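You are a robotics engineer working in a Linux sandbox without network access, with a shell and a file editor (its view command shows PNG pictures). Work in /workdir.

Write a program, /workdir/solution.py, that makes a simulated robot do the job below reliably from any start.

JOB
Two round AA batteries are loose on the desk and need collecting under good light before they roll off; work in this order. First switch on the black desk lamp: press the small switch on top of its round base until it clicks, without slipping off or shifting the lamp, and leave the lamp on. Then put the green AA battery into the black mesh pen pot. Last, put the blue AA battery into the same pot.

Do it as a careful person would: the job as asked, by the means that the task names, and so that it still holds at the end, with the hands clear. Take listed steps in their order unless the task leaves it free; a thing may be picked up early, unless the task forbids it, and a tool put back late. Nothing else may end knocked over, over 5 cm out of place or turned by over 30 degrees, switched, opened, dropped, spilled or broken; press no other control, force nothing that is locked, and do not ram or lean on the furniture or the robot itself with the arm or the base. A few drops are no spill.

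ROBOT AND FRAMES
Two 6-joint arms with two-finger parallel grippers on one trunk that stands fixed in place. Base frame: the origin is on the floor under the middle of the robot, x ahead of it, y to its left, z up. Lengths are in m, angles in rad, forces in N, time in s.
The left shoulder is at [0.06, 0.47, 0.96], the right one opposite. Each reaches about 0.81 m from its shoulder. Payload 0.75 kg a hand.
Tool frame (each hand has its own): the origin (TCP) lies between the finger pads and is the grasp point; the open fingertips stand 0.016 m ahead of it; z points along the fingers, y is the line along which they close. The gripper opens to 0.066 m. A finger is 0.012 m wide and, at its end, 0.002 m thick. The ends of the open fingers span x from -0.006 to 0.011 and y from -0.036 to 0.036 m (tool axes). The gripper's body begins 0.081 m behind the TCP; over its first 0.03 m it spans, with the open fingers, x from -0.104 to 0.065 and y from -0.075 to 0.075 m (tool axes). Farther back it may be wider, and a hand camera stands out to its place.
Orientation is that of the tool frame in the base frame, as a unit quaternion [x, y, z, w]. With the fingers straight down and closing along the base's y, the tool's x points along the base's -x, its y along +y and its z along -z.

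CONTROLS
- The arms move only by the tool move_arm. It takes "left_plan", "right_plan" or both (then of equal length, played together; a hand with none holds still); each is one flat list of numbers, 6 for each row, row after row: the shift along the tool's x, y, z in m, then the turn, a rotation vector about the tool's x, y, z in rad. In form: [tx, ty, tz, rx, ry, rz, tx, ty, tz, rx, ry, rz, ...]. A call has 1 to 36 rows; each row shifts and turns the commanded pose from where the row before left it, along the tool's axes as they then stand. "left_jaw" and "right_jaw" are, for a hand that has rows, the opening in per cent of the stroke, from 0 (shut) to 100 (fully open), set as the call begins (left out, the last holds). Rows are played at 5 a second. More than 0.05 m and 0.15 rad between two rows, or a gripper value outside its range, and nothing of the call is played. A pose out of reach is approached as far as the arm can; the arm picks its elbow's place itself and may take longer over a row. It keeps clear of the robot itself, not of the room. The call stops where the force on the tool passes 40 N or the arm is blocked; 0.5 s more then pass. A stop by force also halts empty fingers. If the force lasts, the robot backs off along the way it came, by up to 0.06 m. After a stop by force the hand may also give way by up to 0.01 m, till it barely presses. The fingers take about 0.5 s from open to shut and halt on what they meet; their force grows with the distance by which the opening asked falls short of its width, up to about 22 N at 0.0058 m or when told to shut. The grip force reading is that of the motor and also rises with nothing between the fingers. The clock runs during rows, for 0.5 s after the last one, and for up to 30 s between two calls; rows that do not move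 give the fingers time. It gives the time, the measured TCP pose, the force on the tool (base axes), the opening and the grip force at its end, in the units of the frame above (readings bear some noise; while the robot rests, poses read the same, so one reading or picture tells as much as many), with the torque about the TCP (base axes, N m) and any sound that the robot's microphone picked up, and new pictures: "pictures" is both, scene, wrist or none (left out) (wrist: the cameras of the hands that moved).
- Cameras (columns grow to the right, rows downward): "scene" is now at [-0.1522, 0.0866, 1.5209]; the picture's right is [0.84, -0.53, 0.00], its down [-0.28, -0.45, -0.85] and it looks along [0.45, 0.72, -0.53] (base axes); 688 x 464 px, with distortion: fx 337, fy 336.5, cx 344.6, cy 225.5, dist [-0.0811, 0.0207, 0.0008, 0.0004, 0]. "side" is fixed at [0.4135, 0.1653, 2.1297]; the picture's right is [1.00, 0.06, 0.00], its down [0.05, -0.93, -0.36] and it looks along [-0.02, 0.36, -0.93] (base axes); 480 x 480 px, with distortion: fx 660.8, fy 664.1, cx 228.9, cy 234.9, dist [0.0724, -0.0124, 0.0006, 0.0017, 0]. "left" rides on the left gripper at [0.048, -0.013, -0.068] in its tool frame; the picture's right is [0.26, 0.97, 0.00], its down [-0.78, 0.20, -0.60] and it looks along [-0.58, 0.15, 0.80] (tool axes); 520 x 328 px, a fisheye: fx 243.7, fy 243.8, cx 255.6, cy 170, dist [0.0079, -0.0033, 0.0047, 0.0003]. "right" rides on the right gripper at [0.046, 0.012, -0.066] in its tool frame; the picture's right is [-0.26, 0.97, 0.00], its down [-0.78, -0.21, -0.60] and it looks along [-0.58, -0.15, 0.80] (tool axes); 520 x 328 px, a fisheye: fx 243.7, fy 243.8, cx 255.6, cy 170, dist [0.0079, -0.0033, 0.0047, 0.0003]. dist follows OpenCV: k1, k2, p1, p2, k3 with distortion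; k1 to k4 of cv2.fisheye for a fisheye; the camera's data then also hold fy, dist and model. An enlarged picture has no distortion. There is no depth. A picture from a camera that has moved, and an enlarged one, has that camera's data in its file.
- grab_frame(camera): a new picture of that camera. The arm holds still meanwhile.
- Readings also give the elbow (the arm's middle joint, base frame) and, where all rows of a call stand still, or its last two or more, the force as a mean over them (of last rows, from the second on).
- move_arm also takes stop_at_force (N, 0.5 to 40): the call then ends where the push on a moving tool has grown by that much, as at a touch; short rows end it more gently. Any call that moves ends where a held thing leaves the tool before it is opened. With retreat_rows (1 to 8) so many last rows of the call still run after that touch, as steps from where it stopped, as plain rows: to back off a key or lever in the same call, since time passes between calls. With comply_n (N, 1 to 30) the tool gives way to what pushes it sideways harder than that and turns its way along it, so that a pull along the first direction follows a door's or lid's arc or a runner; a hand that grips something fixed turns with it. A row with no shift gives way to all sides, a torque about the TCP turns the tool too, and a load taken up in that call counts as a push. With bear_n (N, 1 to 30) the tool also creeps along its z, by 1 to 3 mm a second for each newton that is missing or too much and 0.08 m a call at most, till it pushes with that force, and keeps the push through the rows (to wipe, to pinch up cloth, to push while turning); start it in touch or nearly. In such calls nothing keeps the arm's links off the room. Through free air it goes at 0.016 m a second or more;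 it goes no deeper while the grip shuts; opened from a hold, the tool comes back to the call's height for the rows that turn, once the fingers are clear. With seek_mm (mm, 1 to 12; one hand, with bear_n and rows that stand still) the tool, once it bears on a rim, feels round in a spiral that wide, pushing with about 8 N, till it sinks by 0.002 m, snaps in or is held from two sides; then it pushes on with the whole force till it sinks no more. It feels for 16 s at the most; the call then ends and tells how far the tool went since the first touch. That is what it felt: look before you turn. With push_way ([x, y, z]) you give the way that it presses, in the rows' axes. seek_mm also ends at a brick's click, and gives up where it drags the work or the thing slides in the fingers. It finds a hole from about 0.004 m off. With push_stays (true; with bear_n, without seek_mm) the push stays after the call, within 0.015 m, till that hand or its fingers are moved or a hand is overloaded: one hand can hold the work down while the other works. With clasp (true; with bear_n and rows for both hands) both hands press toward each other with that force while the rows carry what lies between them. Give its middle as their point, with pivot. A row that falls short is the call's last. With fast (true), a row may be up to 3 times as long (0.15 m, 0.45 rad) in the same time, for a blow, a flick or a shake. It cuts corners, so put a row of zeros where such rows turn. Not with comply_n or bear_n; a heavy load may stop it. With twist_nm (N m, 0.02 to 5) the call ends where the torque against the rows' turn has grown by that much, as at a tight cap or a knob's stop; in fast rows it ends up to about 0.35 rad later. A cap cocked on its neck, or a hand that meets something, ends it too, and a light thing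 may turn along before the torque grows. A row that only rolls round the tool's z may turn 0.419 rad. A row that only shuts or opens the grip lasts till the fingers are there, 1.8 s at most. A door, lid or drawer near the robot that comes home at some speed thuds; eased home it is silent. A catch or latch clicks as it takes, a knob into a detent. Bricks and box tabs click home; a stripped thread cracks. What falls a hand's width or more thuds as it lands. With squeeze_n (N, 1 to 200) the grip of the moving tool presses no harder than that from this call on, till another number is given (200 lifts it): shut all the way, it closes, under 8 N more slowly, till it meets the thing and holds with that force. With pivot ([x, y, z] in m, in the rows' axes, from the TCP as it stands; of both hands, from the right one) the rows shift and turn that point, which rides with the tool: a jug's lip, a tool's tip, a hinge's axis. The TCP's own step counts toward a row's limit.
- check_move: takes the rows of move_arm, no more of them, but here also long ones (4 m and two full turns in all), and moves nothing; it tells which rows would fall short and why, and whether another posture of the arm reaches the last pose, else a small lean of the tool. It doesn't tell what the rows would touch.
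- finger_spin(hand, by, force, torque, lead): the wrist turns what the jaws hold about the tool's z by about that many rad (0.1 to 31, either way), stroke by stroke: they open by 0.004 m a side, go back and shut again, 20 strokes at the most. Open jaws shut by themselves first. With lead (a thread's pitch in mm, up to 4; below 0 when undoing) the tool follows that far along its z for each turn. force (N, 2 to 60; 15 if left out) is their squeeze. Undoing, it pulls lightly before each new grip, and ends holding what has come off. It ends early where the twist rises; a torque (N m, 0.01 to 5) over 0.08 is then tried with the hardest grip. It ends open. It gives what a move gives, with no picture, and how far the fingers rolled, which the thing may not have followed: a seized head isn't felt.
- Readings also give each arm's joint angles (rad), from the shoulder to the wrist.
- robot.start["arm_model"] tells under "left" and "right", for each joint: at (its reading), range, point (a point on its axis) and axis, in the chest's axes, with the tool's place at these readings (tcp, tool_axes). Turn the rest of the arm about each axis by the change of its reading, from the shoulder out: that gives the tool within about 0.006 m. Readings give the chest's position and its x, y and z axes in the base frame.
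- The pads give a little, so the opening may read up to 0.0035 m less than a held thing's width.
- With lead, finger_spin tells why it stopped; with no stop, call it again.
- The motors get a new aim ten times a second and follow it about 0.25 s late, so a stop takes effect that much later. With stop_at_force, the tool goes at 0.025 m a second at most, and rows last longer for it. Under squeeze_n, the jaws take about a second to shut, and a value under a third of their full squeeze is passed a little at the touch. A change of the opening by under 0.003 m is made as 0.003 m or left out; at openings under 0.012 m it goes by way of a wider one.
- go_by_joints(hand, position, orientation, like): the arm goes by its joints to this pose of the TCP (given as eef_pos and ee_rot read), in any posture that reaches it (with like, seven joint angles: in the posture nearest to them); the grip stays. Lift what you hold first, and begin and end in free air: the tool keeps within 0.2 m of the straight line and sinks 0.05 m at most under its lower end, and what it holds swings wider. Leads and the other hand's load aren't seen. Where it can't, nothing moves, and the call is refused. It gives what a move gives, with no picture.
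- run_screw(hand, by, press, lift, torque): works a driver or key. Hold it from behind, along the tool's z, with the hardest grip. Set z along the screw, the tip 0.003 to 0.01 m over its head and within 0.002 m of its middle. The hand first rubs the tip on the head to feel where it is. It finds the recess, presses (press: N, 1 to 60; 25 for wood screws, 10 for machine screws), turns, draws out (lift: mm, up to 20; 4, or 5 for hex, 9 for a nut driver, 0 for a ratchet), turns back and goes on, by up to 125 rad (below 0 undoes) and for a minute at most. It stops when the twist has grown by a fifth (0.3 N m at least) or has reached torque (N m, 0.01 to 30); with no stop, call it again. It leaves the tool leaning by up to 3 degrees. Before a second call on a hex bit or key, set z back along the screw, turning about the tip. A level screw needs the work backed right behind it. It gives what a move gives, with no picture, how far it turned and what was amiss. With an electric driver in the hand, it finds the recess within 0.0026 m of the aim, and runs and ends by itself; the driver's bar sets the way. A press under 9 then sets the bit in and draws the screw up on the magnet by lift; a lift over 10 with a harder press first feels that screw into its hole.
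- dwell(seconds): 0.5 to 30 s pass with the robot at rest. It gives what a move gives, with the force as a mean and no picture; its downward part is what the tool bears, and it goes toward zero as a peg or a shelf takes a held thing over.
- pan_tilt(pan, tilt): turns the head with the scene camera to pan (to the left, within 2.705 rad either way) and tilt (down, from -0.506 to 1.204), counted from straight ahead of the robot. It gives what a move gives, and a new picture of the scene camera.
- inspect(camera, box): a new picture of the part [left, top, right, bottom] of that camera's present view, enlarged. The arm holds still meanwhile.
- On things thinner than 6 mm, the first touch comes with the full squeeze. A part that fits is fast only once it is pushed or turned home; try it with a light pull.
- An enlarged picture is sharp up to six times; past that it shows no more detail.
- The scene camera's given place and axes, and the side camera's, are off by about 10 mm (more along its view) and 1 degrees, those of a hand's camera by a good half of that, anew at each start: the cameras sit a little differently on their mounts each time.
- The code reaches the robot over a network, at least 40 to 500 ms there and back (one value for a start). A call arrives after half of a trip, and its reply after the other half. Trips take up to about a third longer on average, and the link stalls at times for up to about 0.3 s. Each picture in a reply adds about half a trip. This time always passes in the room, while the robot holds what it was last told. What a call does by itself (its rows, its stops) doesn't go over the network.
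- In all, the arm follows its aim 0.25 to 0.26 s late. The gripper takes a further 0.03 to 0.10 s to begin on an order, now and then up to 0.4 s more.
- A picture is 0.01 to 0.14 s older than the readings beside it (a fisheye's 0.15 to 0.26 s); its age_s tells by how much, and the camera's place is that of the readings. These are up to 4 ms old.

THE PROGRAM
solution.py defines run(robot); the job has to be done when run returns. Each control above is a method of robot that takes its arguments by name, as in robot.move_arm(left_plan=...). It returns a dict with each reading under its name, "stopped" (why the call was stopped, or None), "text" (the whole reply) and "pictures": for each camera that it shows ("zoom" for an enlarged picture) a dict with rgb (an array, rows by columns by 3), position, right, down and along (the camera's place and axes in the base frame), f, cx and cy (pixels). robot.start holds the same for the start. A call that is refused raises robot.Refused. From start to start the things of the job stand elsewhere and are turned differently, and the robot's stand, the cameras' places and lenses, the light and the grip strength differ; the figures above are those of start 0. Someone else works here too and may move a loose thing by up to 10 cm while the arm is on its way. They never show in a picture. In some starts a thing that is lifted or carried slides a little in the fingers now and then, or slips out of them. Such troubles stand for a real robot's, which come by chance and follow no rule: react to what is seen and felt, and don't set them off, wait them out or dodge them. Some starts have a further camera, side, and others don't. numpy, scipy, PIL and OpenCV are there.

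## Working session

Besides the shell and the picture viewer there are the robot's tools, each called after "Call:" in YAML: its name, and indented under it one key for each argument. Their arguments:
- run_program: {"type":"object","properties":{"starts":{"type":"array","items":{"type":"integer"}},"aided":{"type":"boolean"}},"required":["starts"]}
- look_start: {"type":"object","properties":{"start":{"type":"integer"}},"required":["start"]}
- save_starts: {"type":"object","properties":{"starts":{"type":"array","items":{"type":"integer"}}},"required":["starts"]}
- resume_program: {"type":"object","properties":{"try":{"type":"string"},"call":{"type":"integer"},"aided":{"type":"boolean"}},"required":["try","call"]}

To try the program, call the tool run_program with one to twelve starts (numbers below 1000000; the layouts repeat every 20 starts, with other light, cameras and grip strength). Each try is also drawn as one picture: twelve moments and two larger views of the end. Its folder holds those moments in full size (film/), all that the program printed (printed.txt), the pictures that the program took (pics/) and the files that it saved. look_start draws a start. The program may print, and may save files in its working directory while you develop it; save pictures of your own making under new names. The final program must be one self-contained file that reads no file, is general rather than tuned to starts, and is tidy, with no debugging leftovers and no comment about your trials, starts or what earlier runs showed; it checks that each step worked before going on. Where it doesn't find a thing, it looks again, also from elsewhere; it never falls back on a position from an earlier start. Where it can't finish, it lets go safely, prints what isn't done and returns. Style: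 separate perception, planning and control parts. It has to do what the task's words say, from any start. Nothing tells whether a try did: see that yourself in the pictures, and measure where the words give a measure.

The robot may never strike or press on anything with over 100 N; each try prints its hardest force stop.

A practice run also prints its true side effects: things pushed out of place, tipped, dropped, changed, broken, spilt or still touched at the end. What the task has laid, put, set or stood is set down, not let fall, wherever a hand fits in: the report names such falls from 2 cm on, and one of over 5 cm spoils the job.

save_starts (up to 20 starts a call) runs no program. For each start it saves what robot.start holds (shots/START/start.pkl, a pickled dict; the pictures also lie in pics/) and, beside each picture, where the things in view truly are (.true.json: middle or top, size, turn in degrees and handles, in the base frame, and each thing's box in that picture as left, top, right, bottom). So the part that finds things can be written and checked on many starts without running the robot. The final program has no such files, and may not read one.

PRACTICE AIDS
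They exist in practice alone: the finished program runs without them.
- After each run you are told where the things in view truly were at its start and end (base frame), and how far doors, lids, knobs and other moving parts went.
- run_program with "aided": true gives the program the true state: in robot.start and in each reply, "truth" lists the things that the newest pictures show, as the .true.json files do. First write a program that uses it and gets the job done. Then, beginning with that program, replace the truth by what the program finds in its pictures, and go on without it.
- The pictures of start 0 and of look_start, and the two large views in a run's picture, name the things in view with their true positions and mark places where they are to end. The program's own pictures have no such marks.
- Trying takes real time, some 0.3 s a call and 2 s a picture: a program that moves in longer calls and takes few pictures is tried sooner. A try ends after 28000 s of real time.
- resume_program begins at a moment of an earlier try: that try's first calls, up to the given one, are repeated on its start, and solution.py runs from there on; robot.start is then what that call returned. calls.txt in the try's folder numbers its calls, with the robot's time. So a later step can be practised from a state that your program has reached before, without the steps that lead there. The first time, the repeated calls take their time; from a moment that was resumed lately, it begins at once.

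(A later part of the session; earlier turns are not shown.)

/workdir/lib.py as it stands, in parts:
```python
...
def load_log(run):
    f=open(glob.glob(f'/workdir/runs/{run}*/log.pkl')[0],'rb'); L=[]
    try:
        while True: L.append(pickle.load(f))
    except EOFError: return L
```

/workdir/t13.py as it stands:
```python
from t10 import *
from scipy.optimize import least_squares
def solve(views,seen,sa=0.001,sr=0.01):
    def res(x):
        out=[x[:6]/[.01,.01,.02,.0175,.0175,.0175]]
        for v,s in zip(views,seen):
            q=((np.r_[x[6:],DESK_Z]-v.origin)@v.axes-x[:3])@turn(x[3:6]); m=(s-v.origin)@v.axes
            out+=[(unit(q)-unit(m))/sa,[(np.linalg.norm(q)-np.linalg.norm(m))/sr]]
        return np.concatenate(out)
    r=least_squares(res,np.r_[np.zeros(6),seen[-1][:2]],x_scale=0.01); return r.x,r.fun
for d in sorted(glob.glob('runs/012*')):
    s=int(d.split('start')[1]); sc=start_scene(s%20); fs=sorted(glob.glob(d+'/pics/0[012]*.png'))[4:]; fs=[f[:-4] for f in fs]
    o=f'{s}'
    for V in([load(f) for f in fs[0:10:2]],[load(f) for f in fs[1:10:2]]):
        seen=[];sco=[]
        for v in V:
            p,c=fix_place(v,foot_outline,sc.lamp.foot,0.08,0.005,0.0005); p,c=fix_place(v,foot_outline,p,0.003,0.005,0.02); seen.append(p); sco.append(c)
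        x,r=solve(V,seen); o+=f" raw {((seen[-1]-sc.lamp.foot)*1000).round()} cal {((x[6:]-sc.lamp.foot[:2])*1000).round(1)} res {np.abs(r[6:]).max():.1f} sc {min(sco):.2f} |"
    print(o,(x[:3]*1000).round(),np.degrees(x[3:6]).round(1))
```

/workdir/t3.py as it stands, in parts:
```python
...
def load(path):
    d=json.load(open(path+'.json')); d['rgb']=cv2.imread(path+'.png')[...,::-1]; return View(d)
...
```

```bash
cd /workdir && cat build.py devlog.py lib.py pnp.py t19.py; cat runs/013_start61/debug.txt; cat runs/013_start61/calls.txt | cut -c1-120 | tail -20; cat runs/013_start61/printed.txt | cut -c1-400 | head -30
```

```text
import sys,glob,re
args=sys.argv[1:]; dev='-d' in args; extra=[a for a in args if a.endswith('.py')]
s=''.join(open(f).read() for f in sorted(glob.glob('src/*.py'))+extra if 'debug' not in f).rstrip('\n')+'\n'
if dev:
    s=re.sub(r'(?m)^( *)if DEBUG: ',r'\1',s)
    s+=open('devlog.py').read()
else: s=re.sub(r'(?m)^ *if DEBUG: .*\n','',s)
open('solution.py','w').write(s); compile(s,'solution.py','exec'); print(len(s.splitlines()),'lines')


class Logged:
    def __init__(self, robot):
        import pickle
        self._robot, self._file, self._pickle = robot, open("log.pkl", "wb"), pickle
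        self.start, self.Refused, self.truth, self.count = robot.start, robot.Refused, {}, 0
        self._note("start", {}, robot.start)

    def _note(self, name, kwargs, reply):
        slim = dict(reply)
        slim["pictures"] = {c: {k: v for k, v in p.items() if k != "rgb"} for c, p in reply.get("pictures", {}).items()}
        if "truth" in slim:
            slim["truth"] = [t for t in slim["truth"] if not t["name"].endswith(" key")]
            self.last_truth = slim["truth"]
        self._pickle.dump((name, kwargs, slim), self._file)
        self._file.flush()

    def __getattr__(self, name):
        def call(**kwargs):
            reply = getattr(self._robot, name)(**kwargs)
            self.count += 1
            self.last = reply
            self._note(name, kwargs, reply)
            return reply
        return call


_run = run


def run(robot):
    np.set_printoptions(precision=4, suppress=True, linewidth=200)
    import contextlib, io
    with open("debug.txt", "w", buffering=1) as f, contextlib.redirect_stdout(f):
        _run(Logged(robot))
    print("".join(l for l in open("debug.txt") if l.startswith(("Not done", "Trouble", "Done"))), end="")
import glob,pickle,json,time
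for f in sorted(glob.glob('/workdir/src/*.py')): exec(compile(open(f).read(),f,'exec'))
np.set_printoptions(precision=4,suppress=True,linewidth=200)
SH={'left':np.array([0.06,0.47,0.96]),'right':np.array([0.06,-0.47,0.96])}
def truth_scene(things):
    sc=Scene(); n=0
    for t in things:
        c=np.array(t['centre'],float)
        if t['name']=='desk lamp':
            yaw=np.radians(t['yaw']); sc.lamp=Lamp(np.r_[(c+about(2,yaw)@[0,0.102,0])[:2],DESK_Z],yaw)
        if t['name']=='pen pot': sc.pot=c-[0,0,0.049]
        if t['name']=='rechargeable cell': sc.cells[f'c{n}']=Cell(c,heading(np.radians(t['yaw']))); n+=1
    return sc
def start_scene(s):
    return truth_scene(json.load(open(f'/workdir/shots/{s}/pics/000_side.true.json'))['things'])
def load_log(run):
    f=open(glob.glob(f'/workdir/runs/{run}*/log.pkl')[0],'rb'); L=[]
    try:
        while True: L.append(pickle.load(f))
    except EOFError: return L
from t19 import *
def landmarks(sc,v):
    l=sc.lamp; parts=[foot_outline(l.foot,v),foot_outline(l.foot,v),pot_outline(sc.pot,v),button_outline(l.button,v)[:,::2]]
    for s in(1,-1): parts.append(flanks(v,*l.place([STEM_FOOT+s*STEM_SPREAD+(STEM_KNEE-STEM_FOOT)*.1,STEM_KNEE+s*STEM_SPREAD]),STEM_RADIUS,6))
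    return join(*parts)
def moved_view(v,S,q,mount):
    _,_,p,A=arm_frames(S,q); w=__import__('copy').copy(v); w.origin=p+A@mount[0]; w.axes=A@mount[1]; return w
def pnp(p,S,q,mount,sc,spread=np.radians([1,1,1,3,3,3])):
    v=moved_view(View(p),S,q,mount)
    def model(d,_):
        w=moved_view(v,S,q+d,mount); o=landmarks(sc,w); o[0]-=w.origin; o=o@w.axes@v.axes.T; o[0]+=v.origin; return o
    # coarse: rotations about the wrist
    _,wr,_,A=arm_frames(S,q); r=np.radians(np.arange(-9,9.1,1)); R=np.column_stack(grid(r,r,np.radians(np.arange(-8,8.1,2))))
    o=landmarks(sc,v); o[0]-=wr; O=np.einsum('knj,mji->kmni',o,turn(R@A.T)); O[0]+=wr
    s=contrast(v,O,2.5).mean(-1); rv=R[s.argmax()]
    A2=A@turn(rv); d0=wrap(joints_for(S,wr+HAND_LENGTH*A2[:,2],A2)-q)
    d,share=fit_outlines([v],model,d0,spread,[8,6,4,3,2,2])
    return d,share,s.max(),moved_view(v,S,q+d,mount)
def mounts(d,P,side):
    r=load_dir(d)[0][2]; tcp,A=pose(r,side); c=r['pictures'][side]; o=(c['position']-tcp)@A; ax=A.T@np.column_stack([c['right'],c['down'],c['along']])
    pics={}
    for c,p,r,i in P:
        w=r[side+'_grip_width']
        if c==side and (w>0.065 or w<0.001): pics.setdefault(0.066 if w>0.01 else 0.0,p)
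    o2,ax2,sh=fit_hand_mount(pics,o,ax); return (o2,ax2),o,sh
def analyse(d,show=False):
    P=pictures(d); sc=start_scene(int(d.split('start')[1])%20); ims=[]
    for side in('right','left'):
        Q=[x for x in P if x[0]==side]
        if not Q: continue
        m,o,sh=mounts(d,P,side); print(d,side,'mount err',((m[0]-o)*1000).round(1),round(sh,2))
        for _,p,r,i in Q:
            tcp,A=pose(r,side); q=joints_for(SH[side],tcp,A); dq,share,s,w=pnp(p,SH[side],q,m,sc); _,_,t2,A2=arm_frames(SH[side],q+dq)
            print(i,q.round(1),'dq',np.degrees(dq).round(1),'tcp',((t2-tcp)*1000).round(),'rot',np.degrees(Rotation.from_matrix(A.T@A2).as_rotvec()).round(1),round(share,2),round(s,2))
            im=bright(w,1); draw(im,w,landmarks(sc,w),1); ims.append(im)
    if show: tile(ims,'t.png',4)
if __name__=='__main__':
    import sys
    for a in sys.argv[1:]: analyse(glob.glob(f'runs/{a}*')[0],True)
from t10 import *
from lag2 import load_dir
def pictures(d):
    """list of (camera, picture dict with rgb, latest reply with readings, log index)"""
    L=load_dir(d); fs=sorted(glob.glob(d+'/pics/*.png'))[len(L[0][2]['pictures']):]; out=[]; last=L[0][2]
    for i,(n,k,r) in enumerate(L[1:],1):
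        if 'left_eef_pos' in r: last=r
        for c,p in r['pictures'].items():
            f=fs[len(out)]; assert f.endswith(c+'.png'),(f,c); p=dict(p); p['rgb']=cv2.imread(f)[...,::-1]; p['file']=f; out.append((c,p,last,i))
    return out
def pose(r,side): return np.array(r[side+'_eef_pos']),Rotation.from_quat(r[side+'_ee_rot']).as_matrix()
if __name__=='__main__':
    P=[x for x in pictures('runs/013_start61') if x[0]=='right']; L=load_dir('runs/013_start61'); tcp,A=pose(L[0][2],'right'); c=L[0][2]['pictures']['right']
    o=(c['position']-tcp)@A; ax=A.T@np.column_stack([c['right'],c['down'],c['along']]); print(o)
    o2,ax2,sh=fit_hand_mount({0.066:P[0][1],0.0:P[1][1]},o,ax); print(o2,np.degrees(Rotation.from_matrix(ax2@ax.T).as_rotvec()),sh)
    lamp=start_scene(1).lamp; ims=[]
    for _,p,r,i in P:
        tcp,A=pose(r,'right'); v=View(p,tcp+A@o2,A@ax2); im=bright(v,2)
        o_=finger_outline(r['right_grip_width'])@A.T; o_[0]+=tcp; draw(im,v,o_,2,(0,0,255))
        draw(im,v,foot_outline(lamp.foot,v),2); draw(im,v,button_outline(lamp.button,v),2); 
        for a,b,rr in LAMP_RODS: draw(im,v,line(*lamp.place([a,b]),UP,20),2)
        draw(im,v,pot_outline(start_scene(1).pot,v),2)
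        ims.append(im); print(r['right_joint angles'])
    tile(ims,'t.png',2)
      slide 1 [0.  0.2 0.2] bias [0. 0. 0. 0. 0. 0.] [-10.2, 13.4, -10.5] 
      slide 2 [0.5 0.7 0.6] bias [-4.  0.  0.  0.  0. -7.] [7.5, -13.5, 7.4] 
      slide 4 [ 0.  -0.1  1.2] bias [ 0.  5. -3.  0.  5.  0.] [-10.0, -13.2, -8.0] 
      slide 5 [ 0.6 -0.6 -1.1] bias [ 2.  5. -3.  0.  7.  2.] [7.5, 14.9, 6.6] 
foot 1.63
head 5 [ 0.0023  0.0001 -0.012 ] [-0.9305  0.5559 -0.4692]
lamp 0.95 0.85 1.46 0.66
LAMP Lamp(foot=array([ 0.4689, -0.1482,  0.7599]), yaw=np.float64(0.008726646259971648))
  pot [0.4919 0.0623 0.7601] 0.55
    green [0.319  0.0835 0.7673] misfit 0.7
   shine [ 83. 257.]
CELL green Cell(middle=array([0.3197, 0.0781, 0.7673]), axis=array([ 0.1436, -0.9896, -0.    ]))
    blue [0.3897 0.0089 0.7673] misfit 0.8
   shine [285.  93.]
CELL blue Cell(middle=array([0.3859, 0.0129, 0.7673]), axis=array([-0.6816,  0.7318,  0.    ]))
WARMTH -0.023
      travel 23 [ 1.1 -0.2  2.3] bias [  0.   5.   0.  15.   0. -10.]
    mount [ 0.0499  0.0147 -0.0605] 0.61
    button [ 0.5458 -0.1788  0.785 ] 0.84
      slide 30 [ 0.9 -0.2 -0.3] bias [ 0.  5.  0. 14.  0. -8.] [-9.4, -4.8, 4.9] 
    button [ 0.5332 -0.1799  0.785 ] 0.28
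Not done: the hand's camera does not find the lamp's switch
12 27.5 s pan_tilt
13 28.8 s pan_tilt
14 28.9 s inspect
15 30.2 s pan_tilt
16 31.8 s inspect
17 33.2 s pan_tilt
18 33.4 s inspect
19 34.5 s pan_tilt
20 34.6 s inspect
21 36.0 s pan_tilt
22 45.2 s move_arm
23 48.2 s move_arm
24 49.6 s move_arm
25 49.7 s grab_frame
26 51.5 s move_arm
27 51.6 s grab_frame
28 53.2 s move_arm
29 53.3 s grab_frame
30 56.7 s move_arm
31 56.7 s grab_frame
Not done: the hand's camera does not find the lamp's switch
```

View /workdir/runs/013_start61/film.png

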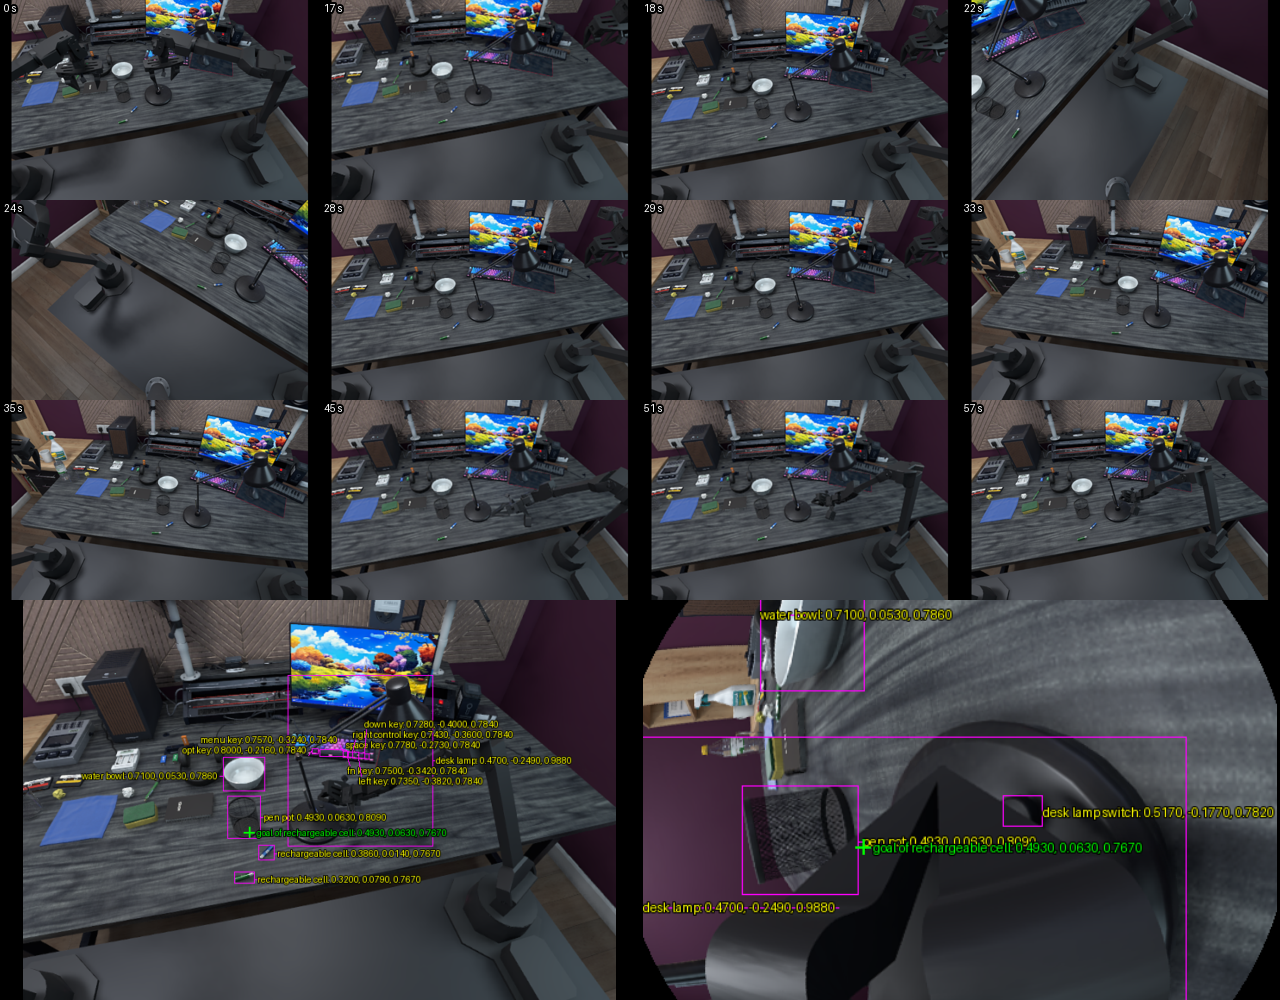

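```bash
cd /workdir && python3 - <<'E'
import pickle
s=pickle.load(open('shots/1/start.pkl','rb'))
print(s['arm_model']['left']['range'])
from lib import *
L=load_log('013'); print(L[-2][2]['text'][:1500]); print(L[-2][2].keys())
E
cat t14.py t17.py t10.py t3.py | head -90
```

```text
[[-3.05433, 3.05433], [-1.81514, 1.22173], [0.0, 0.0], [0.03491, 3.10669], [-3.05433, 3.05433], [-1.8326, 2.19911], [-3.05433, 3.05433]]
clock: 56.7
left_eef_pos: [0.2094, 0.4694, 1.2449]
left_ee_rot: [-0.002, 0.984, 0.0, 0.177]
left_force: [1.1, 0.2, 2.1]
left_ft_torque: [-0.01, 0.04, 0.04]
left_grip_width: 0.0661
left_grasp_force: 0.1
left_joint angles: [0.003, -0.681, 0.0, 1.515, -0.002, 1.951, 0.007]
left_elbow: [-0.082, 0.4711, 1.2308]
right_eef_pos: [0.5378, -0.1876, 0.819]
right_ee_rot: [0.884, -0.077, 0.266, -0.376]
right_force: [-9.4, -4.8, 4.9]
right_ft_torque: [0.05, -0.06, 0.09]
right_grip_width: 0.0
right_grasp_force: 25.3
right_joint angles: [0.401, 0.611, 0.0, 1.873, 2.126, 0.445, 1.728]
right_elbow: [0.263, -0.3841, 1.1721]
right joints allow a turn about the tool's z of: [1.222, -4.712]
chest position: [0.0, -0.0, 0.9601]
chest axes: [[1.0, 0.0, 0.0], [0.0, 1.0, 0.0], [0.0, 0.0, 1.0]]
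head pan, tilt: [-0.218, 0.78]
dict_keys(['stopped', 'text', 'clock', 'left_eef_pos', 'left_ee_rot', 'left_force', 'left_ft_torque', 'left_grip_width', 'left_grasp_force', 'left_joint angles', 'left_elbow', 'right_eef_pos', 'right_ee_rot', 'right_force', 'right_ft_torque', 'right_grip_width', 'right_grasp_force', 'right_joint angles', 'right_elbow', "right joints allow a turn about the tool's z of", 'chest position', 'chest axes', 'head pan, tilt', 'truth', 'pictures'])
from t10 import *
from scipy.optimize import least_squares
exec(open('t13.py').read().split('for d in')[0])
def calibrated(s):
    d=f'runs/012_start{s}'; sc=start_scene(s%20); fs=[f[:-4] for f in sorted(glob.glob(d+'/pics/0[012]*.png'))[4:]]
    V=[load(f) for f in fs[0:10:2]]; seen=[]
    for v in V:
        p,c=fix_place(v,foot_outline,sc.lamp.foot,0.08,0.005,0.0005); p,c=fix_place(v,foot_outline,p,0.003,0.005,0.02); seen.append(p)
    x,r=solve(V,seen); W=[load(f) for f in fs]
    for v in W: v.origin=v.origin+v.axes@x[:3]; v.axes=v.axes@turn(x[3:6])
    return sc,W
if __name__=='__main__':
  ims=[]
  for s in(56,57,40):
    sc,W=calibrated(s); v=W[8]; lamp=sc.lamp; k=4; im=bright(v,k)
    foot, knee, end, mouth, top = lamp.place([STEM_FOOT, STEM_KNEE, STEM_END, SHADE_MOUTH, SHADE_TOP]); heights, radii = SHADE_PROFILE
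    waist = mouth + unit(top - mouth) * heights[2]
    draw(im,v,join(flanks(v, foot, knee, (0.007, 0.007), 32), flanks(v, knee, end, (0.007, 0.007), 28),flanks(v, mouth, waist, (radii[0], radii[2]), 18), flanks(v, waist, top, radii[2:], 14)),k)
    u=(v.project(lamp.place([0,-.08,.26]))*k).astype(int); ims.append(im[max(u[1]-400,0):u[1]+450,u[0]-300:u[0]+500])
  tile(ims,'t.png',3,600)
from t14 import *
import lib
for s in(40,44,49,52,53,55,56,57,59,60):
    lib.DEBUG=False; sc,W=calibrated(s); v=W[8]; P=desk_places(v,SH)
    f=find_foot(v,P); lib.DEBUG=True; l=fit_lamp(v,W[9],f); print(s,'lamp err',((l.foot-sc.lamp.foot)*1000).round(),np.degrees(l.yaw-sc.lamp.yaw).round(1),end=' ')
    lib.DEBUG=False
    for k,colour in enumerate(('green','blue')):
        F=[p.mean(0) for _,p in colour_spots(v,colour,sc.pot+CELL_RADIUS*UP) if within_reach(p.mean(0),SH)]
        T=list(sc.cells.values())[k]; i=np.argmin([level_distance(c,T.middle) for c in F]); z=min(W[11:13],key=lambda z:np.linalg.norm(z.project(T.middle)-z.size/2))
        c=lying_cell(z,colour,F[i],0.03)
        print(colour,i,'of',len(F),((c.middle-T.middle)*1000).round(1)[:2],np.degrees(wrap(bearing(-c.axis)-bearing(T.axis))).round().item(),round(colour_in_pot(W[10],colour,sc.pot)*1e6),end='; ')
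    print()
from t3 import *
def draw(im,v,o,k,c=(0,255,255)):
    for u in (v.project(o[0]).reshape(-1,2)+0.5)*k: 
        if abs(u).max()<1e4: cv2.circle(im,tuple(u.round().astype(int)),1,c,-1)
if __name__=='__main__':
    v=load('runs/010_start10/pics/011_zoom'); sc=start_scene(10)
    def foot(x,v):
        t=bearing(v.origin-x[:3])
        return join(arc(x[:3],BASE_RADIUS,t,1.5,40),arc(x[:3]+x[3]*UP,BASE_RADIUS,t+np.pi,1.5,40))
    r=np.arange(-.04,.04,.002); sh=np.column_stack(grid(r,r,[0])); s=contrast(v,shifted(foot(np.r_[sc.lamp.foot,.012],v),sh),3).mean(-1)
    x,share=fit_outlines([v],foot,np.r_[sc.lamp.foot+sh[s.argmax()],.012],[.005,.005,.02,.005],[5,3,2]); print(s.max(),x,share)
    im=bright(v,2); draw(im,v,foot(x,v),2); draw(im,v,arc(x[:3]+BUTTON,BUTTON_RADIUS,0,np.pi,20),2,(0,0,255))
    off=x[:3]-sc.lamp.foot
    v=load('runs/010_start10/pics/012_zoom')
    def pot(x,v):
        p=x[:3]; t=bearing(v.origin-p); top=p+x[3]*UP
        return join(arc(p,x[4],t,1.4,30),arc(top,x[8],t+np.pi,1.6,30),arc(top-x[5]*UP,x[8]-x[6],t+np.pi,1.2,30,-1),arc(top,x[8]-x[6],t,1.2,30,-1),arc(top-x[5]*UP,x[8],t,1.2,30),arc(p+x[7]*UP,x[4],t,1.2,30,-1))
    x0=np.r_[sc.pot+off,.098,.04,.004,.003,.005,.04]
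    r=np.arange(-.01,.01,.001); sh=np.column_stack(grid(r,r,[0])); s=contrast(v,shifted(pot(x0,v),sh),2).mean(-1); x0[:3]+=sh[s.argmax()]
    x,share=fit_outlines([v],pot,x0,[.005,.005,.001,.004,.002,.002,.002,.002,.002],[5,3,2]); print(s.max(),x,share)
    im2=bright(v,2); draw(im2,v,pot(x,v),2)
    tile([im[200:850,300:1100],im2[100:800,400:1000]],'t.png',2)
from lib import *
from tile import tile
def load(path):
    d=json.load(open(path+'.json')); d['rgb']=cv2.imread(path+'.png')[...,::-1]; return View(d)
def bright(v,k=1): return cv2.resize((255*(v.rgb[...,::-1]/255)**0.55).astype('u1'),None,fx=k,fy=k,interpolation=cv2.INTER_CUBIC)
def ball(im,v,p,r,k,c=(0,255,255),off=0):
    u=(v.project(np.array(p,float))+off+0.5)*k; cv2.circle(im,tuple(u.astype(int)),int(r*v.pixels_per_m(np.array(p))*k),c,1)
if __name__=='__main__':
    L=pickle.load(open('runs/007_start1/log.pkl','rb')); sc=start_scene(1)
    k=4; ims=[]
    for name in('039_scene','005_scene'):
        v=load('runs/007_start1/pics/'+name); im=bright(v,k)
        off=np.array([380.5,263.5])-v.project(sc.lamp.foot+[0,0,0.01])
        r=[e[-1] for e in L if e[0]=='go' and e[1]=='right']
        r=min(r,key=lambda r:abs(r['clock']-(28.8 if name[:3]=='039' else 6.6)))
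        q=joints_for(SH['right'],np.array(r['right_eef_pos']),Rotation.from_quat(r['right_ee_rot']).as_matrix()); e,w,p,A=arm_frames(SH['right'],q); print(off)
        for s in np.linspace(0,1,8): ball(im,v,e+s*(w-e),0.045,k,off=off)
        for b in HAND_BALLS: ball(im,v,p+A@b[:3],b[3],k,(0,255,0),off=off)
        for a,b,rr in LAMP_RODS:
            for s in np.linspace(0,1,5): ball(im,v,sc.lamp.place(np.array(a)*s+np.array(b)*(1-s)),rr,k,(255,0,255),off=off)
        ims.append(im[60*k:310*k,330*k:688*k])
    tile(ims,'t.png',1)
```

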